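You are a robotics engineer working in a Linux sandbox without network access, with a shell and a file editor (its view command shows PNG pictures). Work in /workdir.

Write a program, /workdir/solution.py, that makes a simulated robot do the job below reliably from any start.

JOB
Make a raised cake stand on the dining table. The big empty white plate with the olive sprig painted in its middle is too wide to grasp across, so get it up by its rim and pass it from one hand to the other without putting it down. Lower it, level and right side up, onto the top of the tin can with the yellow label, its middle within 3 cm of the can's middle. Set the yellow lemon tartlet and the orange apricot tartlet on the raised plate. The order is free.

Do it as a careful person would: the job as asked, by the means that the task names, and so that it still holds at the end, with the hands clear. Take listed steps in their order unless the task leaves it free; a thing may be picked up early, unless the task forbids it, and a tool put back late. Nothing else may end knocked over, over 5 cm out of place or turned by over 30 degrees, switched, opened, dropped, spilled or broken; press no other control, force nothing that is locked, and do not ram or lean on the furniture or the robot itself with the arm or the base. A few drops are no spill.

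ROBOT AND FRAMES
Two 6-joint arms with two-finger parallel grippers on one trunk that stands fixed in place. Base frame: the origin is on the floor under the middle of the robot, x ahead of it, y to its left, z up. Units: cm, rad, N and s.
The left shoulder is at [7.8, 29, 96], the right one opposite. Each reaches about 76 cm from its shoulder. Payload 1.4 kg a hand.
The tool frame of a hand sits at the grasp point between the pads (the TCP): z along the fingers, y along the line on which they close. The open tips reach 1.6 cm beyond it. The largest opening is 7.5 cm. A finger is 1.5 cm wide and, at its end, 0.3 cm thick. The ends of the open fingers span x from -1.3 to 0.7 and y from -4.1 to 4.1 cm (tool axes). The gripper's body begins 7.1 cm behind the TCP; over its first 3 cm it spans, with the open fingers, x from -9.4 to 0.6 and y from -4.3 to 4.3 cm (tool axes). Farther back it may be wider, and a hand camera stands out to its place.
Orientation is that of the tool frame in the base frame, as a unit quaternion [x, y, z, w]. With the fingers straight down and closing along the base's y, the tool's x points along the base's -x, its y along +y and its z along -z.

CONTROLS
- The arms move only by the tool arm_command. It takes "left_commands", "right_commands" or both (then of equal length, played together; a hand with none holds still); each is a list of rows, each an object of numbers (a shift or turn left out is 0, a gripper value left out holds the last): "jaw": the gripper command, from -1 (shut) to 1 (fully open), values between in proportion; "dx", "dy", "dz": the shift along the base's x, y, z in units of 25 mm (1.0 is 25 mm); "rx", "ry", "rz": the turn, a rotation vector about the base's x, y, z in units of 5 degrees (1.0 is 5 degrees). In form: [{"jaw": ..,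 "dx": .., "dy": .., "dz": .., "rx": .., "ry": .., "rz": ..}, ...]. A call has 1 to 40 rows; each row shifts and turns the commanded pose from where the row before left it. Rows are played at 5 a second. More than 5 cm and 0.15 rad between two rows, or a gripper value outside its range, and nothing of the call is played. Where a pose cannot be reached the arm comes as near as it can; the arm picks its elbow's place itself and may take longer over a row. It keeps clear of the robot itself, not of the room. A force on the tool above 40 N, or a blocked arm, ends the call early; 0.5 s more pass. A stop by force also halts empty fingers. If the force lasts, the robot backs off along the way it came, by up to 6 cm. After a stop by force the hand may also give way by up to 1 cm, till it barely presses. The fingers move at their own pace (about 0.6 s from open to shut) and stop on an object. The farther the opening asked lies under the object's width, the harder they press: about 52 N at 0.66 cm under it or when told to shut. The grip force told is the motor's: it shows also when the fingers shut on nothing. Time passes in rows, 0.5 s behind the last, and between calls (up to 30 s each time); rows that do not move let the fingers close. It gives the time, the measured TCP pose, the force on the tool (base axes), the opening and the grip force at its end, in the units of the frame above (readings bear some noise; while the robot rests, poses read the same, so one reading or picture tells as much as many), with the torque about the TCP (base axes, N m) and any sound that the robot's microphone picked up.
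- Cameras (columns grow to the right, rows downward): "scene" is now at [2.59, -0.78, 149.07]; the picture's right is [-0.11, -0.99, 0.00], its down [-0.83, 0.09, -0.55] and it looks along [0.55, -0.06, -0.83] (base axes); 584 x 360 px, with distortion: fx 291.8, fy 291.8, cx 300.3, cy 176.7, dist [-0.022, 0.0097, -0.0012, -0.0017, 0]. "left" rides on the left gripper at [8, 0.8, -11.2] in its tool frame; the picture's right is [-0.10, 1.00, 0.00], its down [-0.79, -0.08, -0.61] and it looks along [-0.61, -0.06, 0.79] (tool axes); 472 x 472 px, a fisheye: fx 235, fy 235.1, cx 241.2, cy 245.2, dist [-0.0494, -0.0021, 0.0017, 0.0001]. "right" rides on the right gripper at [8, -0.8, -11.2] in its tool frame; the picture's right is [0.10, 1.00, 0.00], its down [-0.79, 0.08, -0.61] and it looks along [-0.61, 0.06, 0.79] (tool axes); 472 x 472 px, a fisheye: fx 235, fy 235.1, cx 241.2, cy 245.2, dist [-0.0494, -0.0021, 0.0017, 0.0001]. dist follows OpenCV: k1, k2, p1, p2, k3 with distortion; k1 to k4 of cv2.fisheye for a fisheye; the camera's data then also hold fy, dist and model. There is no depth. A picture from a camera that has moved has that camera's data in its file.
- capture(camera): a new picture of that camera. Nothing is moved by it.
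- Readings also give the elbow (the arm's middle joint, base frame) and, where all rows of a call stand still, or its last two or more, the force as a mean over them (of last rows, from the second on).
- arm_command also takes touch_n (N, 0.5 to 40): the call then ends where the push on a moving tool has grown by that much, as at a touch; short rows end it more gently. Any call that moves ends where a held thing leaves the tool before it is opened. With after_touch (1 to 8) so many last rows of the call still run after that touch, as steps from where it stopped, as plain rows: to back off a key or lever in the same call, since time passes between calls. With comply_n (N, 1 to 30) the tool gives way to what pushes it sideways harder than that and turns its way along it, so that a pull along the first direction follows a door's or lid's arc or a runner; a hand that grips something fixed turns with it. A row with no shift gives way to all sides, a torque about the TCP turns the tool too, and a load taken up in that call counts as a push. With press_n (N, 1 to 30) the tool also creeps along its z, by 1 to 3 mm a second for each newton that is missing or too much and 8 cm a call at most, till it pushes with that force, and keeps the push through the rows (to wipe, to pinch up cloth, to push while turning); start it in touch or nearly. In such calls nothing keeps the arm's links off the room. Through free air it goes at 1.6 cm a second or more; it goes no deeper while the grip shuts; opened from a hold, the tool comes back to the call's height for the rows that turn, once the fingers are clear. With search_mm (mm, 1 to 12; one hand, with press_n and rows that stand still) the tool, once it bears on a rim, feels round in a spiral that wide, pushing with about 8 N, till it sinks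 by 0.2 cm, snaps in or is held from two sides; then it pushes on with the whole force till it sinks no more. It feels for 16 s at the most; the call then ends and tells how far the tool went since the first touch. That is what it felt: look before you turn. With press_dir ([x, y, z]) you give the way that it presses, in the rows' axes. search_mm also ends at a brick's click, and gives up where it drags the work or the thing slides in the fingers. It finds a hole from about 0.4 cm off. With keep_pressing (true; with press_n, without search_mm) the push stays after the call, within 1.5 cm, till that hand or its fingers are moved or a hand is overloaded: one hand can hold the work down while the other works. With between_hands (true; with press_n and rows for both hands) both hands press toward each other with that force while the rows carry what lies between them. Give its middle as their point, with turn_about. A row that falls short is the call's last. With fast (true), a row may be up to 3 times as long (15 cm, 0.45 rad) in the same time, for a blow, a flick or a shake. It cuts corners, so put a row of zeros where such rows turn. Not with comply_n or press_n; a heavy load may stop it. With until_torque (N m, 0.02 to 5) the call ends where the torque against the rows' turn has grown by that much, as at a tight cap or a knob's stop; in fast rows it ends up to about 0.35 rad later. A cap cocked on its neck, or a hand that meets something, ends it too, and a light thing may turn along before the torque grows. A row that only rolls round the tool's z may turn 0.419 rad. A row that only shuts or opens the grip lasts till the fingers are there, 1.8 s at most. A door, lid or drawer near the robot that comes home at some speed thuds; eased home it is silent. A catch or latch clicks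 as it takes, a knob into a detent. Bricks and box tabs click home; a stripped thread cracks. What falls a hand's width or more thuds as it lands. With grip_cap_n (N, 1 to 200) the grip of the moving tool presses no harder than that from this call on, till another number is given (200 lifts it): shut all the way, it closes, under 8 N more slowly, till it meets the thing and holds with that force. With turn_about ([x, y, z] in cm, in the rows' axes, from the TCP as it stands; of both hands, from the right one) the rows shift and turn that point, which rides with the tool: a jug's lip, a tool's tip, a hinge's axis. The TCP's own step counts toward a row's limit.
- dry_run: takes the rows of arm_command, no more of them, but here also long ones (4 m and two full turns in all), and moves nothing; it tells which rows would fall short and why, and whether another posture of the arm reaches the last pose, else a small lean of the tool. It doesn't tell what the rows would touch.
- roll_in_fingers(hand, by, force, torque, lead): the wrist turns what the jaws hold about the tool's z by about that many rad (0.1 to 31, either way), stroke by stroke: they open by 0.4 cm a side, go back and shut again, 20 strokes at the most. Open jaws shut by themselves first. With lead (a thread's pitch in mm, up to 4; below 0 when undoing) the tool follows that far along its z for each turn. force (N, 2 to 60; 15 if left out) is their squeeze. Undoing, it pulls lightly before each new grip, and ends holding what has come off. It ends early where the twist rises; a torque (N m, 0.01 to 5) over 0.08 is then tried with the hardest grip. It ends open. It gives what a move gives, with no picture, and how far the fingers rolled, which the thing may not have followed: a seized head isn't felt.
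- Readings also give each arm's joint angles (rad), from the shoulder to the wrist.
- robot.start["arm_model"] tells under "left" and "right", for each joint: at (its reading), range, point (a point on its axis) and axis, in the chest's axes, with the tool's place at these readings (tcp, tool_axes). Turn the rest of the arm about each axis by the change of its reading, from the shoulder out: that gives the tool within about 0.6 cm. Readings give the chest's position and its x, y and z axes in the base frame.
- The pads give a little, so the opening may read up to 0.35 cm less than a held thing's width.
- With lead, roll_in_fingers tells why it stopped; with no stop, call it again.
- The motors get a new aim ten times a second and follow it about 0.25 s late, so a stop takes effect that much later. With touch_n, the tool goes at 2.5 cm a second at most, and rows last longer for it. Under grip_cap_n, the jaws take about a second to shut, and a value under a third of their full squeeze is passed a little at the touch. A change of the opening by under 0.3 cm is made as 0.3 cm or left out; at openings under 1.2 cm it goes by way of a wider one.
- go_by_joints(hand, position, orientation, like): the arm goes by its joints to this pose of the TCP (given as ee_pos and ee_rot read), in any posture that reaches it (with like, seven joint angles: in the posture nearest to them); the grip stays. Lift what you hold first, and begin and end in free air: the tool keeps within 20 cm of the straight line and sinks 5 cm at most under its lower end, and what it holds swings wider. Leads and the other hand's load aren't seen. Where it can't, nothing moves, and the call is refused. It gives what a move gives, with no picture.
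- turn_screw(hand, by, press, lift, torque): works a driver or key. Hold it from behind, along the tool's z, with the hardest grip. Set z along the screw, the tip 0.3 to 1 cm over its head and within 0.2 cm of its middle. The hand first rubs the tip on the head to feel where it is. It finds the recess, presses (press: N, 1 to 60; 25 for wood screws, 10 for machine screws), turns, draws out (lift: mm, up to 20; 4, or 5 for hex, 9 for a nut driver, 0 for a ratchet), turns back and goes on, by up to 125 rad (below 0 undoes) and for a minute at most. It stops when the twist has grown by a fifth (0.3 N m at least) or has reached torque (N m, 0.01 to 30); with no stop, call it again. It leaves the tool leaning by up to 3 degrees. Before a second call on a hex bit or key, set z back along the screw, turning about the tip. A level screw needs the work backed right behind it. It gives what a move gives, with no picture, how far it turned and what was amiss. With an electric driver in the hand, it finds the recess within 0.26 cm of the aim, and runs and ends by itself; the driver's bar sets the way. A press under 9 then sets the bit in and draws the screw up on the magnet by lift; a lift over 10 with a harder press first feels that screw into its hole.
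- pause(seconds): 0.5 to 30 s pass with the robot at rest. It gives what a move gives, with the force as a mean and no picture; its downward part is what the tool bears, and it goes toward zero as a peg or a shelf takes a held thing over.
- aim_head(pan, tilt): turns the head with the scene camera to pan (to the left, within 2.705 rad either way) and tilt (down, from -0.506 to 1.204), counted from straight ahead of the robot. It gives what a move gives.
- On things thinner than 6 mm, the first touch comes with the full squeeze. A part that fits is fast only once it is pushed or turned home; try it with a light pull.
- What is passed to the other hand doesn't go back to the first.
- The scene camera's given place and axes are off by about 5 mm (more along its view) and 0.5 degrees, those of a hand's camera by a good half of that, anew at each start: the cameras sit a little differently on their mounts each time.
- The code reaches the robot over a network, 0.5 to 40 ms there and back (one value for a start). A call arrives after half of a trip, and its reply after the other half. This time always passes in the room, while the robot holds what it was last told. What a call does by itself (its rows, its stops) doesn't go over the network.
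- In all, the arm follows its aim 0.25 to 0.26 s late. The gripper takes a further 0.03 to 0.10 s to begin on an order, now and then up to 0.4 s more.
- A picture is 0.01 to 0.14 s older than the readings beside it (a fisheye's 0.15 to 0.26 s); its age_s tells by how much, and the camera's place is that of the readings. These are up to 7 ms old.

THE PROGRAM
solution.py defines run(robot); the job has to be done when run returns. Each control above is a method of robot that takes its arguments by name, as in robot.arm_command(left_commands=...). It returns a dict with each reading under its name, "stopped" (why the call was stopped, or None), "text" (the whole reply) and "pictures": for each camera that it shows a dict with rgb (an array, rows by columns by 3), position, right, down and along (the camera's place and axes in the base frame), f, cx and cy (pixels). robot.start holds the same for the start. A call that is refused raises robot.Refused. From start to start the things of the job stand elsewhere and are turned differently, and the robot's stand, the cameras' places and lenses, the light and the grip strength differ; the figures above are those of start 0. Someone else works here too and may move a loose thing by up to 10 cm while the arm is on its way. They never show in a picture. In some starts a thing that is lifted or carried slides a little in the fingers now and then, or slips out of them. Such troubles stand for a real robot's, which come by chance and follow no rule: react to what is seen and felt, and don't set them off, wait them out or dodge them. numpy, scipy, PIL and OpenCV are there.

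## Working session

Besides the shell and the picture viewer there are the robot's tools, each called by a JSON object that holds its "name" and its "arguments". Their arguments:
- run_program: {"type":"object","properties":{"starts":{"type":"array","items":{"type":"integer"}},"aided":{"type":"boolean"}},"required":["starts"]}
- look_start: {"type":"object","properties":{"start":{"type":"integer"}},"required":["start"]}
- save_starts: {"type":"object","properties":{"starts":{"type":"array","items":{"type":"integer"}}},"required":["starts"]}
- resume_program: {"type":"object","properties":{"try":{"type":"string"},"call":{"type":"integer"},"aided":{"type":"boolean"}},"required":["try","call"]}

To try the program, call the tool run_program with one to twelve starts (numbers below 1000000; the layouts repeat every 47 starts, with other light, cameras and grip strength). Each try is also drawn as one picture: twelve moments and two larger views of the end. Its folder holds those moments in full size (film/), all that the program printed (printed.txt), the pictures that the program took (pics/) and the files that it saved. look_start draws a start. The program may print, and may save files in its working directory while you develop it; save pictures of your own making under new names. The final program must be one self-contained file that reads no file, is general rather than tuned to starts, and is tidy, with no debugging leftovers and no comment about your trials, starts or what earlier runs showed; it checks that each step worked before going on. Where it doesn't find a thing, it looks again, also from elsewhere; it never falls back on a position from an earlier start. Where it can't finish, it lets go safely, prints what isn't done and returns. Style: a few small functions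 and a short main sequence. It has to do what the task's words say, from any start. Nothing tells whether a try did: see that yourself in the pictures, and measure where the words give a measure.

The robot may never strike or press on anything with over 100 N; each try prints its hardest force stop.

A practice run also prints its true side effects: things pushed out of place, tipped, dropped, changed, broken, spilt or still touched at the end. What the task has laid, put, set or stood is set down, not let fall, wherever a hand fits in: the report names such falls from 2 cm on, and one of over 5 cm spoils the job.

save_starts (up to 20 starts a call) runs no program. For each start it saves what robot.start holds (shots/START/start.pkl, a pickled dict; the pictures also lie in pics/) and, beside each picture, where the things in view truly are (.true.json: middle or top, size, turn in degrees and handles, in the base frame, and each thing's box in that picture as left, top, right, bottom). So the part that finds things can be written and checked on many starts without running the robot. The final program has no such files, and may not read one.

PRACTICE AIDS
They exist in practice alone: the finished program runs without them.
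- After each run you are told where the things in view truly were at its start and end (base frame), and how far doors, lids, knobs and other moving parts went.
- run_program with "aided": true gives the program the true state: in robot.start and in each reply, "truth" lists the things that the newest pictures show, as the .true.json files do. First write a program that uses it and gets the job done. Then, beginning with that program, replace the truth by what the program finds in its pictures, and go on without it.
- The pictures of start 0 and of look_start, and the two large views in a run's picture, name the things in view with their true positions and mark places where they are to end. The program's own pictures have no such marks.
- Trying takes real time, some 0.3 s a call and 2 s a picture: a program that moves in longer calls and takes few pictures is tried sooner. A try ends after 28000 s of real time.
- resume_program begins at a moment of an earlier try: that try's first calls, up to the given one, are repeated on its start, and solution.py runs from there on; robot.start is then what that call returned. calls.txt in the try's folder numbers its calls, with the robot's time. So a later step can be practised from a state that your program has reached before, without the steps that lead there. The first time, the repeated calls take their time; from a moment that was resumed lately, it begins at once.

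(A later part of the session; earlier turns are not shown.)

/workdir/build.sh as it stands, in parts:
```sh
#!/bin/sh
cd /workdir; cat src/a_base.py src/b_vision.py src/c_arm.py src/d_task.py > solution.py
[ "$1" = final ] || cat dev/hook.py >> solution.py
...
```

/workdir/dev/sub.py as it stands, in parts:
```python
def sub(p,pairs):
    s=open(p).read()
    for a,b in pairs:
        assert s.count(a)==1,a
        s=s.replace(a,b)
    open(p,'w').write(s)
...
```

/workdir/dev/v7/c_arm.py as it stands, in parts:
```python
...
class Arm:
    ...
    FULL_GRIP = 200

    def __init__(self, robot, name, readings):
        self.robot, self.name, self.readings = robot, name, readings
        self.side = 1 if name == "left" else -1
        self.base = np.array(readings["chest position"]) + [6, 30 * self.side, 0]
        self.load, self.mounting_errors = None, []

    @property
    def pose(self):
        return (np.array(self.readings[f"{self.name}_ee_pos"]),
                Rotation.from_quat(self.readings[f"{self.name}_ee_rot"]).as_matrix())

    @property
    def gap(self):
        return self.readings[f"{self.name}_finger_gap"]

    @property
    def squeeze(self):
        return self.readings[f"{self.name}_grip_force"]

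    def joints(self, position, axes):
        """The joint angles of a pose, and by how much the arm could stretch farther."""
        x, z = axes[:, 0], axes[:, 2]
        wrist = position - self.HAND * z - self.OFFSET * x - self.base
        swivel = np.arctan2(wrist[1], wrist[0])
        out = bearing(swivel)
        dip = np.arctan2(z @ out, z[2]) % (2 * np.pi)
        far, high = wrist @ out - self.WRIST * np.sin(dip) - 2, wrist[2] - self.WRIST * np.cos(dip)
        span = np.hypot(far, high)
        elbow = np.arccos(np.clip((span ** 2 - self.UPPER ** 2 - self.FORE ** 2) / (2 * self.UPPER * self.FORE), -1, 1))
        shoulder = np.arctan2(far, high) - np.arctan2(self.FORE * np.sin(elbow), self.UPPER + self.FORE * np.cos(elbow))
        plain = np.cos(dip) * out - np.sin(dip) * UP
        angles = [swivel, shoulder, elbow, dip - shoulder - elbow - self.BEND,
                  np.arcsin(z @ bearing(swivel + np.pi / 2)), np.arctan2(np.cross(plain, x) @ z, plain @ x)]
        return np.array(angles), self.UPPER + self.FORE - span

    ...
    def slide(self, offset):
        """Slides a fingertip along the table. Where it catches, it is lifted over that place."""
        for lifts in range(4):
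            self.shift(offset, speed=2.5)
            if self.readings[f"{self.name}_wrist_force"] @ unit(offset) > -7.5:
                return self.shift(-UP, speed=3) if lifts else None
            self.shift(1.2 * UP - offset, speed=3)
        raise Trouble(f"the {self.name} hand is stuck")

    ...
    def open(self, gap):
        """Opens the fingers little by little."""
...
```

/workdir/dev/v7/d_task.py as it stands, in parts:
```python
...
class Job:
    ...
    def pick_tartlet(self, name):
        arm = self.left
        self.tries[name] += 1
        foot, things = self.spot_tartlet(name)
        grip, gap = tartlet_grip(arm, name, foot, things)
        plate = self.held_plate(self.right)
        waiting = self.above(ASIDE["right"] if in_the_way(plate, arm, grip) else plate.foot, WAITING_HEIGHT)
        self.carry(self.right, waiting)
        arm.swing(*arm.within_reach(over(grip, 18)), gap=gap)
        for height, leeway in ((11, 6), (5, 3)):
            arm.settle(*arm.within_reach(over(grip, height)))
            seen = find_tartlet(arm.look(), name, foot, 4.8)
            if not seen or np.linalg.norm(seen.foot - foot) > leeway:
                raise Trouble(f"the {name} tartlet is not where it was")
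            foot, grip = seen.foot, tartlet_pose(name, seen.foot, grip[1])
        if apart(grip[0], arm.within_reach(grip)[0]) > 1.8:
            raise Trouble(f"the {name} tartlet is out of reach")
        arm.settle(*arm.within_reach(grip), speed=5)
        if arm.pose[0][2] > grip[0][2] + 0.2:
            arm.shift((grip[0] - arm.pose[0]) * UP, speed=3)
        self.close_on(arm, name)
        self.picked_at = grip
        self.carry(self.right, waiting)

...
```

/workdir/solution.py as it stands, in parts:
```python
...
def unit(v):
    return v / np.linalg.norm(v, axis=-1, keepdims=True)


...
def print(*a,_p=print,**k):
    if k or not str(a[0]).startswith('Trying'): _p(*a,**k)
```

```bash
cd /workdir && for r in 2087 2121; do awk '/^#14 /,/^#31 /' runs/078_start$r/log.txt | cut -c1-150 | uniq | grep -v withdraw; echo; done; awk '/^#11 /,/^#14 /' runs/078_start2027/log.txt | cut -c1-150; cat dev/t48.py
```

```text
#14 scoop:742<lift_plate:801 t28 r [ 30.5 -15.7  79. ] [86 20 86] F[-2  1  2] g3.04 0N 
#15 scoop:743<lift_plate:801 PIC5 right
      fit plate [31.8 -0.6 76. ] ax[-1.1  1.2] q0.92
      fit plate [31.8 -0.6 76. ] ax[-1.1  1.3] q0.92
#16 scoop:744<lift_plate:801 t31 r [ 31.5 -11.1  78.7] [85 21 85] F[ 0 -3  1] g3.08 1N 
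#17 scoop:745<lift_plate:801 t32 r [ 31.5 -10.9  78.5] [85 19 85] F[-2 -2  5] g3.04 0N 
#18 scoop:747<lift_plate:801 PIC6 right [din [32.2 -1.2 76.5] 0]
      fit plate [32.  -0.8 76.4] ax[-1.3  1.3] q0.82
      fit plate [32.  -0.8 76.4] ax[-1.3  1.3] q0.83
#19 pinch:729<scoop:753 t34 r [ 31.4 -10.9  78.8] [86 18 86] F[ 1 -2  4] g0.35 57N 
#20 hoist:773<lift_plate:802 t38 r [ 31.2 -12.   83.2] [85 15 86] F[ 2  1 -8] g0.32 57N 
#21 carry:714<hoist:775 PIC7 scene [din [31.6 -1.2 81.1] 5]
      fit plate [30.8 -1.1 82.1] ax[-2.   2.7] q0.96
#22 carry:722<hoist:775 t40 r [ 30.5 -12.1  95.3] [86  7 87] F[ 0  0 -1] g0.0 44N stopped in row 7 (right hand): the held thing left the tool; the com
!!!! TROUBLE the right arm stopped in row 7 (right hand): the held thing left the tool; the commanded pose is now the measured one
#28 search:640<lift_plate:797 PIC8 scene [din [35.1  0.  76.5] 0]
      fit plate [34.3  0.2 77.4] ax[ 0.7 -0.5] q1.00
      fit can [62.1  2.  77.4] ax[0. 0.] q0.92
#29 scoop:739<lift_plate:801 t60 r [ 33.  -16.5  86.5] [84 19 87] F[ 0 -1  2] g3.01 0N 
#30 scoop:741<lift_plate:801 PIC9 right
      fit plate [34.8  0.1 76.1] ax[-0.9  1.3] q0.92
      fit plate [28.5 16.  70.2] ax[30.1 46.5] q0.31
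      fit plate [33.1  4.5 77.8] ax[ 5.4 10. ] q0.32
      fit plate [34.8  0.1 76.1] ax[-0.9  1.3] q0.92
#31 scoop:742<lift_plate:801 t62 r [ 33.2 -15.2  81.7] [84 19 86] F[ 0 -1  2] g3.01 0N 

#14 scoop:743<lift_plate:801 PIC5 right
      fit plate [ 62.1 -15.9  77.5] ax[-0.1 -0.4] q0.87
#15 scoop:744<lift_plate:801 t25 r [ 55.5 -24.3  79.7] [50 19 87] F[-4 -1  1] g3.01 1N 
#16 scoop:745<lift_plate:801 t26 r [ 55.8 -24.   79.3] [50 19 87] F[-3  0  3] g3.0 0N 
#17 scoop:747<lift_plate:801 PIC6 right [din [ 62.5 -15.5  76.5] 0]
      fit plate [ 62.5 -15.3  77.5] ax[-0.3 -0.8] q0.88
      fit plate [ 62.5 -15.3  77.5] ax[-0.3 -0.8] q0.87
#18 scoop:750<lift_plate:801 t28 r [ 56.4 -22.6  79.4] [51 19 88] F[-7 -1  5] g3.01 0N 
#19 scoop:747<lift_plate:801 PIC7 right [din [ 62.9 -14.9  76.5] 0]
      fit plate [ 62.7 -14.5  77.5] ax[-0.3 -0.8] q0.82
#20 scoop:750<lift_plate:801 t30 r [ 57.3 -21.8  79.4] [50 19 87] F[-6 -2  4] g3.01 0N 
#21 scoop:747<lift_plate:801 PIC8 right [din [ 63.6 -14.   76.5] 0]
      fit plate [ 63.6 -13.7  77.6] ax[-0.3 -0.9] q0.84
      fit plate [ 63.6 -13.7  77.6] ax[-0.3 -0.9] q0.83
#22 scoop:750<lift_plate:801 t32 r [ 58.  -20.7  79.4] [50 19 87] F[-6 -2  3] g3.0 0N 
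#23 pinch:729<scoop:753 t33 r [ 58.2 -20.4  80. ] [50 17 86] F[-2 -2  2] g0.38 59N 
#24 hoist:773<lift_plate:802 t37 r [ 57.1 -20.9  83.3] [50 15 89] F[ 5  0 -8] g0.38 59N 
#25 carry:714<hoist:775 PIC9 scene [din [ 63.8 -12.7  80.3] 5]
      fit plate [ 64.  -13.6  81.8] ax[3.5 4.7] q0.93
#26 carry:722<hoist:775 t40 r [ 53.9 -21.5  95.9] [28 11 85] F[ 5 -1 -8] g0.34 59N 
#27 carry:723<hoist:775 PIC10 scene [din [ 64.4 -15.   92.6] 5]
      fit plate [ 64.6 -15.8  94. ] ax[0.1 5.7] q0.95
!!!! TROUBLE the plate is slipping
#29 lay_down:787<lift_plate:792 t50 r [ 54.8 -25.4  82.2] [48 13 87] F[-3  1 -3] g0.33 59N 

#11 scoop:742<lift_plate:801 t21 r [ 52.5 -28.5  82. ] [52 19 88] F[-6  2  2] g3.02 0N 
#12 scoop:742<lift_plate:801 t22 r [ 52.6 -28.4  82.1] [52 19 88] F[-2  0  1] g3.02 0N 
#13 scoop:741<lift_plate:801 PIC4 right [din [ 68.3 -11.6  76.5] 0]
      fit plate [ 68.2 -11.8  77.4] ax[0.3 0. ] q1.00
      fit plate [ 71.6 -18.1  77.7] ax[-2.5 11.3] q0.45
!!!! TROUBLE the plate is not where the right hand expects it
#15 withdraw:958<clear_hands:969 t26 r [ 47.9 -33.9  83.8] [53 19 89] F[ 0  0 -2] g3.02 0N 
#16 withdraw:960<clear_hands:969 t30 r [ 44.4 -38.9 105. ] [53 20 88] F[ 0  3 -1] g3.02 0N 
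#17 withdraw:962<clear_hands:969 t35 r [ 22.2 -49.2 102.4] [-24  80   5] F[2 0 1] g3.02 0N 
#18 search:640<lift_plate:797 PIC5 scene
      fit plate [ 68.4 -11.4  77.3] ax[ 0.3 -0. ] q1.00
      fit can [71.2 10.2 77.3] ax[0. 0.] q0.88
#19 scoop:739<lift_plate:801 t41 r [ 58.6 -24.8  86.7] [54 20 87] F[-1 -1  2] g3.02 0N 
#20 scoop:741<lift_plate:801 PIC6 right
      fit plate [ 68.3 -11.9  77.5] ax[ 0.2 -0.2] q0.92
      fit plate [ 68.3 -11.9  77.5] ax[ 0.2 -0.2] q0.92
      fit plate [ 68.3 -12.   77.5] ax[ 0.2 -0.2] q0.92
      fit plate [ 68.3 -11.9  77.5] ax[ 0.2 -0.2] q0.92
      fit plate [76.6 -5.3 76.1] ax[5.4 3.5] q0.55
      fit plate [ 68.3 -12.   77.5] ax[ 0.2 -0.2] q0.92
      fit plate [ 68.3 -11.9  77.5] ax[ 0.2 -0.2] q0.92
#21 scoop:742<lift_plate:801 t43 r [ 59.2 -24.7  82.4] [54 19 88] F[-5  0  2] g3.02 0N 
#22 scoop:741<lift_plate:801 PIC7 right
      fit plate [ 68.3 -11.6  77.4] ax[ 0.1 -0.1] q0.89
      fit plate [ 68.3 -11.6  77.4] ax[ 0.1 -0.1] q0.89
#23 scoop:742<lift_plate:801 t44 r [ 59.6 -23.4  80.5] [55 18 87] F[-4  0  2] g3.02 0N 
#24 scoop:742<lift_plate:801 t46 r [ 59.7 -23.6  80.1] [54 19 87] F[-3  1  3] g3.02 0N 
#25 scoop:743<lift_plate:801 PIC8 right
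      fit plate [ 68.  -12.1  77.5] ax[0.3 0.1] q0.92
      fit plate [ 68.  -12.1  77.5] ax[0.3 0.1] q0.92
#26 scoop:744<lift_plate:801 t48 r [ 61.9 -20.7  79.9] [54 20 87] F[-3 -2  0] g3.04 0N 
#27 scoop:745<lift_plate:801 t50 r [ 62.1 -20.6  79.5] [54 19 87] F[-4 -1  4] g3.02 0N 
#28 scoop:747<lift_plate:801 PIC9 right [din [ 68.4 -11.5  76.5] 0]
      fit plate [ 68.2 -11.4  77.5] ax[-0.1 -0.2] q0.85
      fit plate [ 68.2 -11.4  77.5] ax[-0.1 -0.2] q0.85
#29 scoop:750<lift_plate:801 t52 r [ 63.  -19.3  79.5] [53 19 87] F[-7 -3  4] g3.04 0N 
#30 scoop:747<lift_plate:801 PIC10 right [din [ 68.7 -11.1  76.5] 0]
      fit plate [ 68.5 -10.9  77.5] ax[ 0.  -0.2] q0.86
      fit plate [ 68.5 -10.9  77.5] ax[ 0.  -0.3] q0.85
#31 pinch:729<scoop:753 t54 r [ 63.3 -19.1  80.3] [54 18 85] F[-3 -2  3] g0.34 59N 
#32 hoist:773<lift_plate:802 t57 r [ 62.  -19.4  82.8] [53 16 89] F[ 6  0 -9] g0.34 59N 
#33 carry:714<hoist:775 PIC11 scene [din [ 68.  -10.6  79.4] 7]
      fit plate [ 68.1 -10.4  80.1] ax[5.8 3.4] q0.94
#34 carry:722<hoist:775 t62 r [ 59.7 -17.   96. ] [26 11 81] F[ 6  0 -8] g0.34 59N 
#35 carry:723<hoist:775 PIC12 scene [din [ 69.  -12.   92.9] 7]
      fit plate [ 69.2 -12.   93.5] ax[-0.4  6.6] q0.91
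#36 carry:722<hoist:775 t64 r [ 59.1 -17.   96.6] [26  8 87] F[ 3  0 -5] g0.34 59N 
#37 carry:723<hoist:775 PIC13 scene [din [ 68.5 -12.   94.1] 0]
      fit plate [ 68.6 -11.8  94.8] ax[-0.2  0.2] q0.92
#38 serve:942 PIC14 scene
      fit plate [ 68.7 -11.8  94.8] ax[-0.2  0.3] q0.92
      on plate [] [0.05, 0.04, 0.04]
#39 tartlets_on_table:859<spot_tartlet:867 PIC15 scene
      fit plate [ 68.7 -11.8  94.8] ax[-0.2  0.3] q0.92
      fit can [71.1 10.2 77.3] ax[0. 0.] q0.88
#40 pick_tartlet:897<serve:945 PIC16 scene
      fit plate [ 68.6 -11.8  94.8] ax[-0.1  0.2] q0.92
#41 carry:714<pick_tartlet:899 PIC17 scene
      fit plate [ 68.6 -11.8  94.8] ax[-0.1  0.3] q0.92
#42 carry:722<pick_tartlet:899 t66 r [ 58.9 -16.9  98.8] [26  9 88] F[-2  1 -7] g0.34 59N 
#43 carry:723<pick_tartlet:899 PIC18 scene [din [ 68.3 -11.9  96.1] 1]
      fit plate [ 68.5 -11.8  96.7] ax[1.  0.1] q0.92
#44 carry:722<pick_tartlet:899 t67 r [ 59.1 -17.  100.1] [26  9 88] F[-1  1 -9] g0.34 59N 
#45 carry:723<pick_tartlet:899 PIC19 scene [din [ 68.5 -11.8  97.4] 0]
      fit plate [ 68.7 -11.6  98. ] ax[ 0.3 -0.1] q0.91
#46 pick_tartlet:900<serve:945 t74 l [35.4 13.7 96.9] [-29  44   0] F[ 2 -1  1] g7.51 0N 
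#47 pick_tartlet:902<serve:945 t75 l [37.4 12.8 90.3] [-29  43   0] F[0 0 2] g7.51 0N 
#48 pick_tartlet:902<serve:945 t76 l [37.3 13.  89.7] [-28  44   0] F[0 1 3] g7.51 0N 
#49 pick_tartlet:903<serve:945 PIC20 left
      fit lemon [40.4 10.3 77.4] ax[0. 0.] q0.83
      fit lemon [40.4 10.3 77.4] ax[0. 0.] q0.82
      fit lemon with crust [40.6 10.2 77.4] ax[0. 0.] q0.93
#50 pick_tartlet:902<serve:945 t78 l [38.9 11.1 83.8] [-29  44   0] F[-2  1  1] g7.51 0N 
#51 pick_tartlet:902<serve:945 t80 l [39.  11.1 83.8] [-29  44   0] F[-3  2  0] g7.51 0N 
#52 pick_tartlet:903<serve:945 PIC21 left
      fit lemon [40.3 10.4 77.2] ax[0. 0.] q0.78
      fit lemon [40.3 10.4 77.2] ax[0. 0.] q0.78
      fit lemon with crust [40.9 10.1 77. ] ax[0. 0.] q0.84
#53 pick_tartlet:909<serve:945 t82 l [40.6 10.2 78.9] [-29  44   0] F[-3  3  4] g7.51 0N 
#54 pick_tartlet:909<serve:945 t83 l [40.6 10.2 78.8] [-29  44   0] F[-6  4  8] g7.49 0N 
#55 pick_tartlet:911<serve:945 t84 l [40.6 10.1 78.8] [-29  44   0] F[-8  5 12] g7.49 0N 
#56 pick_tartlet:912<serve:945 t89 l [41.   9.7 78.8] [-30  43  -1] F[-6  2  6] g4.19 4N 
#57 carry:714<pick_tartlet:914 PIC22 scene [lem [40.1 10.7 76.5] 0]
      fit plate [ 68.6 -11.6  98.1] ax[ 0.4 -0.1] q0.91
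#58 raise_tartlet:920<place_tartlet:928 t93 l [36.1 13.1 94.1] [-27  46   1] F[ 2  0 -2] g4.19 4N 
#59 raise_tartlet:924<place_tartlet:928 t95 l [ 41.3  13.2 104.8] [-38  43   1] F[-1  0  0] g4.19 4N 
#60 carry:714<place_tartlet:929 PIC23 scene [lem [ 40.3  14.1 102.4] 1]
      fit plate [ 68.6 -11.6  98.1] ax[ 0.5 -0.1] q0.92
#61 carry:722<place_tartlet:929 t98 r [ 51.9 -16.   97.5] [40  6 90] F[ 4  1 -6] g0.34 58N 
#62 carry:723<place_tartlet:929 PIC24 scene [din [60.  -8.8 95.6] 5]
      fit plate [60.1 -8.6 96.4] ax[ 0.2 -4.4] q0.93
#63 carry:722<place_tartlet:929 t100 r [ 45.4 -14.9  96.2] [53  7 89] F[ 3  1 -7] g0.32 59N 
#64 carry:723<place_tartlet:929 PIC25 scene [din [51.8 -5.7 94.6] 4]
      fit plate [51.9 -5.5 95.2] ax[ 0.9 -4. ] q0.94
#65 carry:722<place_tartlet:929 t102 r [ 44.8 -15.2  95.7] [54  9 86] F[  0   1 -11] g0.32 59N 
#66 carry:723<place_tartlet:929 PIC26 scene [din [51.  -5.8 93.5] 0]
      fit plate [51.  -5.6 94.2] ax[ 0.5 -0.2] q0.94
#67 carry:722<place_tartlet:929 t103 r [ 45.8 -15.4  96. ] [52  9 85] F[-1  0 -6] g0.32 59N 
#68 carry:723<place_tartlet:929 PIC27 scene [din [52.2 -6.3 93.8] 1]
      fit plate [52.3 -6.1 94.5] ax[-0.5  0.3] q0.95
#69 place_tartlet:930<serve:946 PIC28 scene
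      on plate [] [0.06, 0.05, 0.04]
#70 place_tartlet:932<serve:946 t106 l [ 51.6  -0.2 105.3] [-39  44   0] F[-5  3 -4] g4.19 4N 
#71 place_tartlet:932<serve:946 t107 l [ 51.5  -0.3 104.9] [-38  44   0] F[-6  5 -3] g4.19 4N 
#72 place_tartlet:933<serve:946 PIC29 left [lem [ 50.6   0.7 102.4] 2]
      fit plate [52.2 -7.1 95.1] ax[-1.9  2.3] q0.84
      fit plate [52.2 -7.1 95.1] ax[-1.9  2.3] q0.84
      fit plate [52.2 -7.1 95.1] ax[-1.9  2.3] q0.84
      fit plate [52.2 -7.1 95.1] ax[-1.9  2.3] q0.84
      fit plate [52.2 -7.1 95.1] ax[-1.9  2.3] q0.84
      fit plate [52.2 -7.1 95.1] ax[-1.9  2.3] q0.84
      fit plate [52.2 -7.1 95.1] ax[-1.9  2.3] q0.84
#73 place_tartlet:934<serve:946 t109 l [ 52.6  -2.4 100.4] [-38  44   0] F[-5  4 -1] g4.19 4N 
#74 place_tartlet:934<serve:946 t110 l [52.7 -2.3 99.8] [-38  44   0] F[0 1 0] g4.19 4N 
#75 place_tartlet:935<serve:946 t112 l [53.4 -2.8 97.3] [-38  44   0] F[-2  1  0] g4.19 4N 
#76 withdraw:955<place_tartlet:936 t114 l [53.6 -2.9 97.2] [-38  44   0] F[-5  4 -1] g5.8 0N 
#77 withdraw:960<place_tartlet:936 t116 l [ 51.9  -1.6 102.9] [-38  45   0] F[-2  1 -3] g5.8 0N 
#78 withdraw:962<place_tartlet:936 t123 l [ 21.9  49.1 102.6] [32 79  3] F[2 0 0] g5.8 0N 
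#79 serve:942 PIC30 scene [din [52.3 -6.3 93.7] 1] [lem [52.5 -1.7 94.6] 1]
      fit plate [52.2 -6.1 94.5] ax[-0.4  0.4] q0.95
      on plate ['lemon'] [0.48, 0.06, 0.05]
#80 serve:942 PIC31 scene
      fit plate [52.2 -6.1 94.5] ax[-0.4  0.5] q0.95
      on plate ['lemon'] [0.48, 0.05, 0.05]
#81 tartlets_on_table:859<spot_tartlet:867 PIC32 scene
      fit plate [52.3 -6.1 94.4] ax[-0.5  0.5] q0.95
      fit can [71.6 -5.2 77.3] ax[0. 0.] q0.00
      fit can [56.4 -7.7 77.3] ax[0. 0.] q0.18
      fit can [ 43.5 -31.6  77.3] ax[0. 0.] q0.16
      fit can [63.7  3.3 77.3] ax[0. 0.] q0.17
      fit can [ 87.1 -33.7  77.3] ax[0. 0.] q0.17
      fit can [ 80.6 -39.8  77.3] ax[0. 0.] q0.37
#82 pick_tartlet:897<serve:945 PIC33 scene
      fit plate [52.3 -6.1 94.5] ax[-0.4  0.5] q0.95
#83 carry:714<pick_tartlet:899 PIC34 scene
      fit plate [52.2 -6.1 94.5] ax[-0.4  0.4] q0.95
#84 carry:722<pick_tartlet:899 t126 r [ 45.3 -14.7  99.5] [43 10 84] F[ 4 -1 -8] g0.32 59N 
#85 carry:723<pick_tartlet:899 PIC35 scene [din [53.  -6.8 96.8] 3] [lem [53.9 -2.3 97.6] 3]
      fit plate [53.  -6.7 97.6] ax[-0.5  2.4] q0.94
#86 carry:722<pick_tartlet:899 t128 r [ 44.6 -14.5  99.5] [44 10 87] F[ 5  0 -8] g0.32 59N 
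#87 carry:723<pick_tartlet:899 PIC36 scene [din [52.4 -6.6 96.9] 1] [lem [53.3 -2.1 97.8] 1]
      fit plate [52.4 -6.4 97.7] ax[1.3 0.1] q0.94
#88 pick_tartlet:900<serve:945 t133 l [39.7 27.5 98.2] [-5 45 -1] F[1 0 2] g7.51 0N 
#89 pick_tartlet:902<serve:945 t135 l [41.7 27.6 91.7] [-4 43  0] F[-1  1  2] g7.51 0N 
#90 pick_tartlet:902<serve:945 t136 l [41.6 27.4 91. ] [-4 44  0] F[0 2 1] g7.51 0N 
#91 pick_tartlet:903<serve:945 PIC37 left
      fit apricot [45.7 26.1 77. ] ax[0. 0.] q0.83
      fit apricot [45.7 26.1 77. ] ax[0. 0.] q0.84
#92 pick_tartlet:902<serve:945 t138 l [44.  26.1 85. ] [-4 44  0] F[-1  2  2] g7.51 0N 
#93 pick_tartlet:903<serve:945 PIC38 left
      fit apricot [45.2 26.2 77.2] ax[0. 0.] q0.76
      fit apricot [45.2 26.2 77.2] ax[0. 0.] q0.76
#94 pick_tartlet:909<serve:945 t140 l [45.1 26.2 80.3] [-4 44  0] F[0 0 2] g7.51 0N 
#95 pick_tartlet:912<serve:945 t143 l [45.  26.2 80.2] [-4 44  0] F[ 0 -1  0] g4.21 1N stopped in row 8 (left hand): the held thing left the tool; the
!!!! TROUBLE the left arm stopped in row 8 (left hand): the held thing left the tool; the commanded pose is now the measured one
#97 carry:714<pick_tartlet:914 PIC39 scene [din [51.4 -7.4 91.3] 11] [lem [52.7 -2.9 91.8] 11] [apr [45.  26.1 76.5] 0]
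      fit plate [51.4 -7.2 92. ] ax[10.6  2.2] q0.94
#98 carry:722<pick_tartlet:914 t146 r [ 44.6 -14.6  98.5] [42 11 87] F[ 1  0 -8] g0.32 59N 
#99 carry:723<pick_tartlet:914 PIC40 scene [din [52.5 -6.9 95.6] 2] [lem [53.6 -2.4 96.4] 2]
      fit plate [52.5 -6.7 96.4] ax[2.3 1.2] q0.94
#100 carry:722<pick_tartlet:914 t148 r [ 44.5 -14.2  99.9] [44  9 87] F[-1  1 -7] g0.32 58N 
#101 carry:723<pick_tartlet:914 PIC41 scene [din [52.1 -6.1 97.6] 1] [lem [52.9 -1.6 98.5] 1]
      fit plate [52.1 -5.9 98.3] ax[ 0.  -0.6] q0.94
#102 raise_tartlet:920<place_tartlet:928 t151 l [39.8 26.7 96.5] [-4 45  0] F[ 0  0 -2] g4.21 2N 
#103 raise_tartlet:924<place_tartlet:928 t154 l [ 41.5  13.4 104.7] [-37  43   0] F[-2  2 -3] g4.21 1N 
#104 carry:714<place_tartlet:929 PIC42 scene [apr [ 41.5  13.8 100.9] 1]
      fit plate [52.1 -5.9 98.3] ax[ 0.1 -0.6] q0.94
#105 carry:722<place_tartlet:929 t156 r [ 45.  -15.1  97.1] [52  7 87] F[-5  1 -4] g0.32 59N 
#106 carry:723<place_tartlet:929 PIC43 scene [din [51.5 -5.9 95.4] 3] [lem [51.7 -1.4 96.6] 3]
      fit plate [51.6 -5.6 96.1] ax[-0.6 -2.9] q0.95
#107 carry:722<place_tartlet:929 t158 r [ 45.4 -15.3  95.9] [53  8 85] F[-4  1 -4] g0.32 59N 
#108 carry:723<place_tartlet:929 PIC44 scene [din [51.7 -6.  93.9] 2] [lem [51.8 -1.4 94.9] 2]
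      fit plate [51.8 -5.8 94.7] ax[-1.2 -0.5] q0.94
#109 place_tartlet:930<serve:946 PIC45 scene
      on plate ['lemon'] [0.5, 0.05, 0.05]
#110 place_tartlet:932<serve:946 t161 l [ 46.   -6.6 106.7] [-39  43   0] F[-5  5 -3] g4.21 1N 
#111 place_tartlet:932<serve:946 t162 l [ 45.9  -6.6 106.4] [-38  44   0] F[-4  4 -3] g4.21 1N 
#112 place_tartlet:933<serve:946 PIC46 left [apr [ 46.1  -6.2 102.5] 1]
      fit plate [51.7 -7.2 95.2] ax[-1.8  1.9] q0.86
      fit plate [51.7 -7.2 95.2] ax[-1.8  1.9] q0.85
      fit plate [51.7 -7.2 95.2] ax[-1.8  1.9] q0.85
      fit plate [51.7 -7.2 95.2] ax[-1.8  1.9] q0.86
      fit plate [51.7 -7.2 95.2] ax[-1.8  1.9] q0.85
      fit plate [51.7 -7.2 95.2] ax[-1.8  1.9] q0.85
      fit plate [51.7 -7.2 95.2] ax[-1.8  1.9] q0.86
#113 place_tartlet:934<serve:946 t164 l [ 47.2  -8.8 101.8] [-38  44   0] F[-4  3 -1] g4.21 1N 
#114 place_tartlet:934<serve:946 t166 l [ 47.1  -8.8 100.6] [-38  45   0] F[ 2 -2  1] g4.21 1N 
#115 place_tartlet:935<serve:946 t167 l [47.7 -9.4 99.2] [-38  44   0] F[-2  1  1] g4.21 1N 
#116 place_tartlet:935<serve:946 t168 l [47.7 -9.4 99.1] [-38  44   0] F[-4  3 -1] g4.21 1N 
#117 withdraw:955<place_tartlet:936 t170 l [47.8 -9.6 99. ] [-38  44   0] F[-3  5 -1] g5.81 0N 
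#118 withdraw:960<place_tartlet:936 t172 l [ 46.8  -8.6 102.8] [-38  45   0] F[ 0 -1 -2] g5.81 0N 
#119 withdraw:962<place_tartlet:936 t179 l [ 21.9  49.2 103.2] [31 79  1] F[1 1 0] g5.81 0N 
#120 serve:942 PIC47 scene [apr [47.9 -9.  94.7] 2]
      fit plate [51.7 -5.8 94.7] ax[-1.1 -0.5] q0.94
      on plate ['lemon', 'apricot'] [0.5, 0.22, 0.05]
#121 carry:714<hand_over:812 PIC48 scene
      fit plate [51.7 -5.8 94.7] ax[-1.1 -0.5] q0.94
#122 take_rim:758<hand_over:812 t187 l [ 44.6  10.7 109. ] [-67  12 -88] F[0 1 2] g5.53 0N 
#123 take_rim:760<hand_over:812 PIC49 left
      fit plate [51.  -6.  95.6] ax[-5.2  0.3] q0.83
      fit plate [51.  -6.  95.6] ax[-5.2  0.3] q0.83
      fit plate [51.  -6.  95.6] ax[-5.2  0.3] q0.82
      fit plate [51.  -6.  95.6] ax[-5.2  0.3] q0.82
      fit plate [51.  -6.  95.6] ax[-5.2  0.3] q0.83
      fit plate [51.  -6.  95.6] ax[-5.2  0.3] q0.83
      fit plate [51.  -6.  95.6] ax[-5.2  0.3] q0.82
#124 take_rim:761<hand_over:812 t189 l [ 44.    9.  105.1] [-68  10 -86] F[0 2 4] g5.53 0N 
#125 take_rim:760<hand_over:812 PIC50 left
      fit plate [50.7 -6.  95.5] ax[-4.9  0.3] q0.68
      fit plate [50.7 -6.  95.5] ax[-4.9  0.3] q0.68
#126 take_rim:761<hand_over:812 t191 l [ 44.4   8.8 101.9] [-67  10 -86] F[0 1 3] g5.53 0N 
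#127 take_rim:762<hand_over:812 PIC51 left
      fit plate [50.5 -5.9 95.5] ax[-5.2  0.1] q0.57
      fit plate [50.5 -5.9 95.5] ax[-5.2  0.1] q0.57
#128 take_rim:763<hand_over:812 t193 l [44.7  8.4 97. ] [-67  10 -85] F[0 0 2] g5.53 0N 
#129 take_rim:764<hand_over:812 t196 l [46.6  3.  95.6] [-67  10 -86] F[-3  1  1] g5.53 0N 
#130 take_rim:764<hand_over:812 t197 l [47.1  3.  96.3] [-67  10 -85] F[-4  1  1] g5.53 0N 
#131 pinch:729<take_rim:765 t199 l [47.2  3.1 96.1] [-67  10 -84] F[-3  0  1] g0.34 58N 
#132 hand_over:813 PIC52 scene [din [51.8 -6.1 94.1] 1] [lem [51.9 -1.5 95. ] 1] [apr [47.9 -9.1 94.8] 1]
      fit plate [51.8 -5.9 94.7] ax[-1.  -0.9] q0.87
#133 hand_over:815 t202 l [47.3  2.9 96. ] [-67   9 -84] F[-5  2 -4] g0.34 59N 
#134 hand_over:817 PIC53 scene [din [51.8 -6.1 93.8] 1] [lem [51.9 -1.6 94.7] 1] [apr [48.  -9.2 94.6] 1]
      fit plate [52.  -6.  94.4] ax[-0.7 -0.6] q0.88
#135 withdraw:957<hand_over:819 t204 r [ 45.6 -15.4  96. ] [53  8 85] F[ 3  0 -1] g5.0 0N 
#136 withdraw:958<hand_over:819 t207 r [ 40.9 -21.7  97.4] [53  8 84] F[ 4  0 -1] g5.0 0N 
#137 withdraw:960<hand_over:819 t208 r [ 39.4 -23.2 104. ] [53  8 85] F[ 1  1 -2] g5.0 0N 
#138 withdraw:962<hand_over:819 t215 r [ 22.2 -49.  102.4] [-27  80   1] F[2 0 0] g5.0 0N 
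#139 carry:714<lower_onto_can:832 PIC54 scene [din [51.8 -6.1 93.7] 1] [lem [51.9 -1.6 94.6] 1] [apr [48.  -9.2 94.5] 1]
      fit plate [51.9 -5.9 94.4] ax[-0.1 -0.8] q0.92
#140 carry:722<lower_onto_can:832 t218 l [54.8  9.4 95. ] [-51  11 -84] F[-5  0 -5] g0.34 59N 
#141 carry:723<lower_onto_can:832 PIC55 scene [din [61.3  1.4 92.4] 2] [lem [60.3  5.8 93.5] 2] [apr [58.5 -2.6 93.2] 2]
      fit plate [61.3  1.6 93.2] ax[ 0.9 -2.3] q0.92
#142 carry:722<lower_onto_can:832 t221 l [62.7 15.7 95. ] [-33  11 -83] F[-2  0 -6] g0.34 59N 
#143 carry:723<lower_onto_can:832 PIC56 scene [din [71.3  9.9 92.1] 4] [lem [68.9 13.7 93.3] 4] [apr [69.8  5.2 92.7] 4]
      fit plate [71.3 10.1 93. ] ax[ 0.7 -4.1] q0.91
#144 carry:722<lower_onto_can:832 t223 l [62.9 15.8 95.8] [-31   8 -85] F[ 3 -1 -6] g0.34 59N 
#145 carry:723<lower_onto_can:832 PIC57 scene [din [71.8 10.5 93.3] 1] [lem [69.2 14.3 94.2] 1] [apr [70.4  5.9 94.1] 1]
      fit plate [71.9 10.7 94.1] ax[-0.3 -0.7] q0.91
#146 carry:722<lower_onto_can:832 t224 l [62.4 15.7 95.6] [-33   9 -86] F[ 2 -1 -5] g0.34 59N 
#147 carry:723<lower_onto_can:832 PIC58 scene [din [71.2 10.  93.2] 0] [lem [68.7 13.9 94.1] 0] [apr [69.7  5.4 94.1] 0]
      fit plate [71.2 10.2 94. ] ax[0.4 0.5] q0.90
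#148 carry:714<lower_onto_can:833 PIC59 scene
      fit plate [71.2 10.2 94. ] ax[0.4 0.5] q0.90
#149 carry:722<lower_onto_can:833 t226 l [62.2 15.7 93.6] [-33   8 -86] F[ 1  0 -4] g0.34 59N 
#150 carry:723<lower_onto_can:833 PIC60 scene [din [71.  10.  91.3] 1] [lem [68.5 13.9 92.1] 1] [apr [69.5  5.4 92.2] 1]
      fit plate [71.  10.2 92.1] ax[-0.1  0.6] q0.91
#151 carry:722<lower_onto_can:833 t227 l [62.2 15.7 92.6] [-33   9 -86] F[-2  1 -3] g0.34 59N 
#152 carry:723<lower_onto_can:833 PIC61 scene [din [70.9 10.  90.2] 0] [lem [68.5 13.9 91.1] 0] [apr [69.5  5.4 91.1] 0]
      fit plate [71.  10.1 91. ] ax[ 0.3 -0.1] q0.92
#153 can_is_below:826<lower_onto_can:834 PIC62 left
      fit can [69.6 10.4 79.5] ax[-5.  -1.7] q0.42
#154 lower_onto_can:835<set_on_can:847 t229 l [62.1 15.7 90.4] [-33   9 -86] F[-6  1  0] g0.34 59N 
#155 can_is_below:826<lower_onto_can:836 PIC63 left [din [70.9 10.1 88. ] 0] [lem [68.4 13.9 88.9] 0] [apr [69.4  5.5 88.9] 0]
      fit can [74.4 10.3 76. ] ax[-5.  -1.7] q0.45
#156 carry:714<lower_onto_can:838 PIC64 scene
      fit plate [70.9 10.2 88.9] ax[ 0.2 -0. ] q0.91
#157 carry:722<lower_onto_can:838 t231 l [62.3 15.7 94. ] [-33   9 -86] F[ 1 -1 -9] g0.34 59N 
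#158 carry:723<lower_onto_can:838 PIC65 scene [din [71.  10.1 91.4] 1] [lem [68.6 14.  92.3] 1] [apr [69.6  5.5 92.3] 1]
      fit plate [71.1 10.2 92.2] ax[ 0.7 -0.2] q0.90
#159 carry:722<lower_onto_can:838 t233 l [62.6 15.7 95.7] [-33   9 -86] F[ 0 -1 -9] g0.34 59N 
#160 carry:723<lower_onto_can:838 PIC66 scene [din [71.3 10.1 93. ] 0] [lem [68.9 13.9 94. ] 0] [apr [69.9  5.5 93.9] 0]
      fit plate [71.3 10.2 93.9] ax[0.8 0. ] q0.90
#161 carry:714<set_on_can:851 PIC67 scene
      fit plate [71.3 10.2 93.9] ax[0.8 0. ] q0.90
#162 carry:722<set_on_can:851 t236 l [50.8 23.1 97.5] [-33   8 -86] F[ 5  0 -8] g0.34 59N 
#163 carry:723<set_on_can:851 PIC68 scene [din [59.7 17.6 95.5] 2] [lem [57.2 21.5 96.3] 2] [apr [58.2 13.  96.5] 2]
      fit plate [59.8 17.7 96.2] ax[-1.   1.3] q0.91
#164 carry:722<set_on_can:851 t239 l [38.6 30.4 96.9] [-34   7 -85] F[ 3  1 -7] g0.34 59N 
#165 carry:723<set_on_can:851 PIC69 scene [din [47.5 24.8 95.7] 4] [lem [45.1 28.8 96.3] 4] [apr [45.9 20.3 96.8] 4]
      fit plate [47.7 24.9 96.4] ax[-2.6  3. ] q0.92
#166 carry:722<set_on_can:851 t240 l [38.5 30.3 95.6] [-36  10 -84] F[-1  0 -8] g0.34 59N 
#167 carry:723<set_on_can:851 PIC70 scene [din [47.2 24.6 93.8] 0] [lem [44.9 28.5 94.7] 0] [apr [45.6 20.  94.7] 0]
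      fit plate [47.4 24.7 94.4] ax[-0.4 -0.1] q0.93
#168 search:640<set_on_can:852 PIC71 scene
      fit can [62.8 36.4 77.3] ax[0. 0.] q0.00
      fit can [71.2 10.2 77.3] ax[0. 0.] q0.80
#169 carry:714<lower_onto_can:832 PIC72 scene
      fit plate [47.4 24.7 94.4] ax[-0.4 -0.1] q0.93
#170 carry:722<lower_onto_can:832 t244 l [50.6 23.4 95.4] [-35  11 -84] F[-5 -1 -4] g0.34 59N 
#171 carry:723<lower_onto_can:832 PIC73 scene [din [59.3 17.8 93. ] 3] [lem [57.  21.7 94.1] 3] [apr [57.7 13.2 93.7] 3]
      fit plate [59.3 17.9 93.8] ax[ 0.6 -2.5] q0.91
#172 carry:722<lower_onto_can:832 t246 l [62.8 15.6 94.9] [-34  10 -85] F[-6  0 -5] g0.34 59N 
#173 carry:723<lower_onto_can:832 PIC74 scene [din [71.5 10.1 92.3] 2] [lem [69.1 13.9 93.3] 2] [apr [70.   5.4 93. ] 2]
      fit plate [71.5 10.2 93.1] ax[ 0.6 -1.6] q0.90
#174 carry:722<lower_onto_can:832 t248 l [62.8 15.7 95.2] [-34   9 -86] F[ 2  1 -7] g0.34 59N 
#175 carry:723<lower_onto_can:832 PIC75 scene [din [71.6 10.1 92.6] 1] [lem [69.2 14.  93.5] 1] [apr [70.1  5.5 93.5] 1]
      fit plate [71.5 10.2 93.5] ax[ 1.1 -0.1] q0.90
#176 carry:714<lower_onto_can:833 PIC76 scene
      fit plate [71.5 10.2 93.5] ax[ 1.1 -0.1] q0.90
#177 carry:722<lower_onto_can:833 t249 l [62.4 15.6 93.8] [-34   8 -85] F[ 0  0 -4] g0.34 59N 
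#178 carry:723<lower_onto_can:833 PIC77 scene [din [71.2 10.1 91.6] 1] [lem [68.7 14.  92.4] 1] [apr [69.6  5.5 92.5] 1]
      fit plate [71.2 10.2 92.5] ax[-0.8  0.1] q0.92
#179 carry:722<lower_onto_can:833 t251 l [62.2 15.5 92.2] [-34   9 -86] F[ 0  0 -6] g0.34 59N 
#180 carry:723<lower_onto_can:833 PIC78 scene [din [71.  10.  89.7] 0] [lem [68.6 13.9 90.6] 0] [apr [69.5  5.4 90.7] 0]
      fit plate [71.1 10.1 90.6] ax[0.6 0.1] q0.92
#181 lower_onto_can:835<set_on_can:847 t253 l [62.2 15.6 90.5] [-34   9 -86] F[-5  0 -3] g0.34 59N 
#182 set_on_can:849 t256 l [62.2 15.6 90.2] [-34   9 -86] F[-2  2 -1] g0.34 59N 
#183 withdraw:957<set_on_can:850 t258 l [62.3 15.5 90.8] [-35   8 -86] F[-1  1 -2] g5.02 0N 
#184 withdraw:958<set_on_can:850 t260 l [56.1 19.8 92.2] [-34   8 -86] F[ 4  0 -1] g5.02 0N 
#185 withdraw:960<set_on_can:850 t263 l [ 52.9  21.9 104.2] [-34   8 -86] F[ 0  0 -2] g5.02 0N 
#186 withdraw:962<set_on_can:850 t270 l [ 22.3  49.2 102.7] [26 80 -3] F[2 3 1] g5.02 0N 
#187 shortcomings:986 PIC79 scene [din [70.9 10.  88. ] 0] [lem [68.5 13.9 88.9] 0] [apr [69.4  5.4 88.9] 0]
      fit plate [70.9 10.1 88.9] ax[0.3 0.1] q1.00
      on plate ['lemon', 'apricot'] [0.46, 0.23, 0.03]
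#188 shortcomings:986 PIC80 scene
      fit plate [70.9 10.1 88.9] ax[0.3 0. ] q1.00
      on plate ['lemon', 'apricot'] [0.45, 0.24, 0.02]
from t44 import *
for d in sorted(glob.glob(f'runs/{sys.argv[1]}_*')):
    r=one(d)
    if r:
        o=[];last={}
        for i,h,t,_,_ in r[1]:
            if h not in last or abs(t-last[h])>0.25: o.append(f'{i}{h}{t:.1f}'); last[h]=t
        print(r[0],*o)
```

```bash
cd /workdir && PYTHONPATH=dev python3 - <<'EOF'
from sub import *
sub('src/d_task.py',[('''        if arm.pose[0][2] > grip[0][2] + 0.2:
''','''        if arm.pose[0][2] > grip[0][2] + 0.2 and arm.force[2] < 5:      # still too high, and not on the table
''')])
sub('src/c_arm.py',[('''    def joints(self, position, axes):''','''    @property
    def force(self):
        return np.array(self.readings[f"{self.name}_wrist_force"])

    def joints(self, position, axes):'''),
('self.readings[f"{self.name}_wrist_force"] @ unit(offset)','self.force @ unit(offset)')])
EOF
./build.sh final; mkdir -p dev/v8; cp src/*.py dev/v8/; awk 'length>120' solution.py; wc -l solution.py; python3 -m pyflakes solution.py 2>&1 | head -3; grep -n -i -E "truth|open\(['\"]|pickle|start [0-9]|trial|debug|TODO" solution.py; python3 - <<'EOF'
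import ast,re,collections
src=open('/workdir/solution.py').read(); t=ast.parse(src)
words=collections.Counter(re.findall(r'\w+',src))
names=[n.name for n in ast.walk(t) if isinstance(n,(ast.FunctionDef,ast.ClassDef))]+[n.id for n in ast.walk(t) if isinstance(n,ast.Name) and isinstance(n.ctx,ast.Store)]
print('once:',sorted({n for n in names if words[n]<2}))
print('longest:',sorted(((n.end_lineno-n.lineno+1,n.name) for n in ast.walk(t) if isinstance(n,ast.FunctionDef)),reverse=True)[:5])
EOF
grep -n "#" solution.py | cut -c1-150 | sed -n 1,60p
```

```text
1015 solution.py
python3.13: No module named pyflakes
once: []
longest: [(23, 'pick_tartlet'), (20, 'spots_like'), (20, 'scoop'), (19, 'run'), (17, 'fit')]
17:DINING_HEIGHT = 76.0            # first guess of the table's top; the plate's outline gives the real one
19:# All things are round: rings of (radius, height), counted from the middle of their foot.
23:    "lemon": np.array([(1.55, 1.65), (1.85, 2.1), (1.45, 2.7), (0.5, 3.15)]),      # the fruit, which stands out most
27:# A fingertip's outline in the tool's axes, counted from its pad: the point, then the ends of its inner and outer edge.
73:# ---------------------------------------------------------------- seeing
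306:# ---------------------------------------------------------------- moving
341:    STIFFNESS = np.array([9000, 9000, 9000, 850, 750, 750])     # N cm / rad
342:    CAMERA = np.array([8.9, 0, -12.4])                          # middle of its housing, in the tool's axes
343:    STAND = np.array([17, 44, 87])                              # upper front corner of the robot's stand
480:        with suppress(Trouble):     # fingers that sink into it may stop the call as if it were gone
504:# ---------------------------------------------------------------- planning
506:LEVEL_PITCH = deg(12)                           # fingers that hold the rim at this pitch hold the plate level
507:RIM_GRIP = (9.7, 1.0)                           # where they hold it: distance from its middle, height over its foot
508:SHALLOW = 9.9                                   # fingertips farther than this from its middle are about to lose it
509:SCOOP = dict(pitch=deg(19), roll=deg(87))       # the lower finger lies almost flat, with only its tip on the table
510:WAIST = {"lemon": 1.4, "apricot": 2.75}         # the height at which a tartlet is held
511:NIP_DEPTH = 0.3                                 # and how far beyond the grasp point
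512:LEMON_FORCE = 4.5                               # the firm tartlet is held by force, so that the fingers follow it
513:APRICOT_GAP = 4.23                              # the soft one gives way to any force and is held by its width
514:HELD_GAPS = (3.8, 4.43)                         # the opening lies between these when the fingers have hold of either
517:WAITING_HEIGHT = CARRY_HEIGHT + 4               # a held plate sinks by that much when a call is stopped
518:STATION = (52, -6)                              # both hands reach a plate that is held over this place
519:ASIDE = {"left": (48, 25), "right": (53, -28)}  # here a held plate is out of the way
520:OFF_CENTRE = 2.2                                # the plate's middle has to be this near to the can's
521:MOST_TRIES, MOST_ROUNDS = 5, 16                 # for picking up one thing, and for the whole job
598:    pitches = deg(np.arange(38 if name == "lemon" else 32, 47, 2))     # flatter, the camera meets the table
614:# ---------------------------------------------------------------- the job
623:        self.can = None             # the can, as last seen
624:        self.rest = None            # where the plate lay
625:        self.plate_grip = None      # the plate in the axes of the hand that holds it
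626:        self.picked_at = None       # the pose in which the held tartlet was taken
627:        self.slipping = False       # the right hand holds too little of the rim
628:        self.passed = False         # the plate has gone from hand to hand
633:    # -- looking
714:    # -- the plate
860:    # -- the tartlets
914:        if arm.pose[0][2] > grip[0][2] + 0.2 and arm.force[2] < 5:      # still too high, and not on the table
952:    # -- clearing up
```

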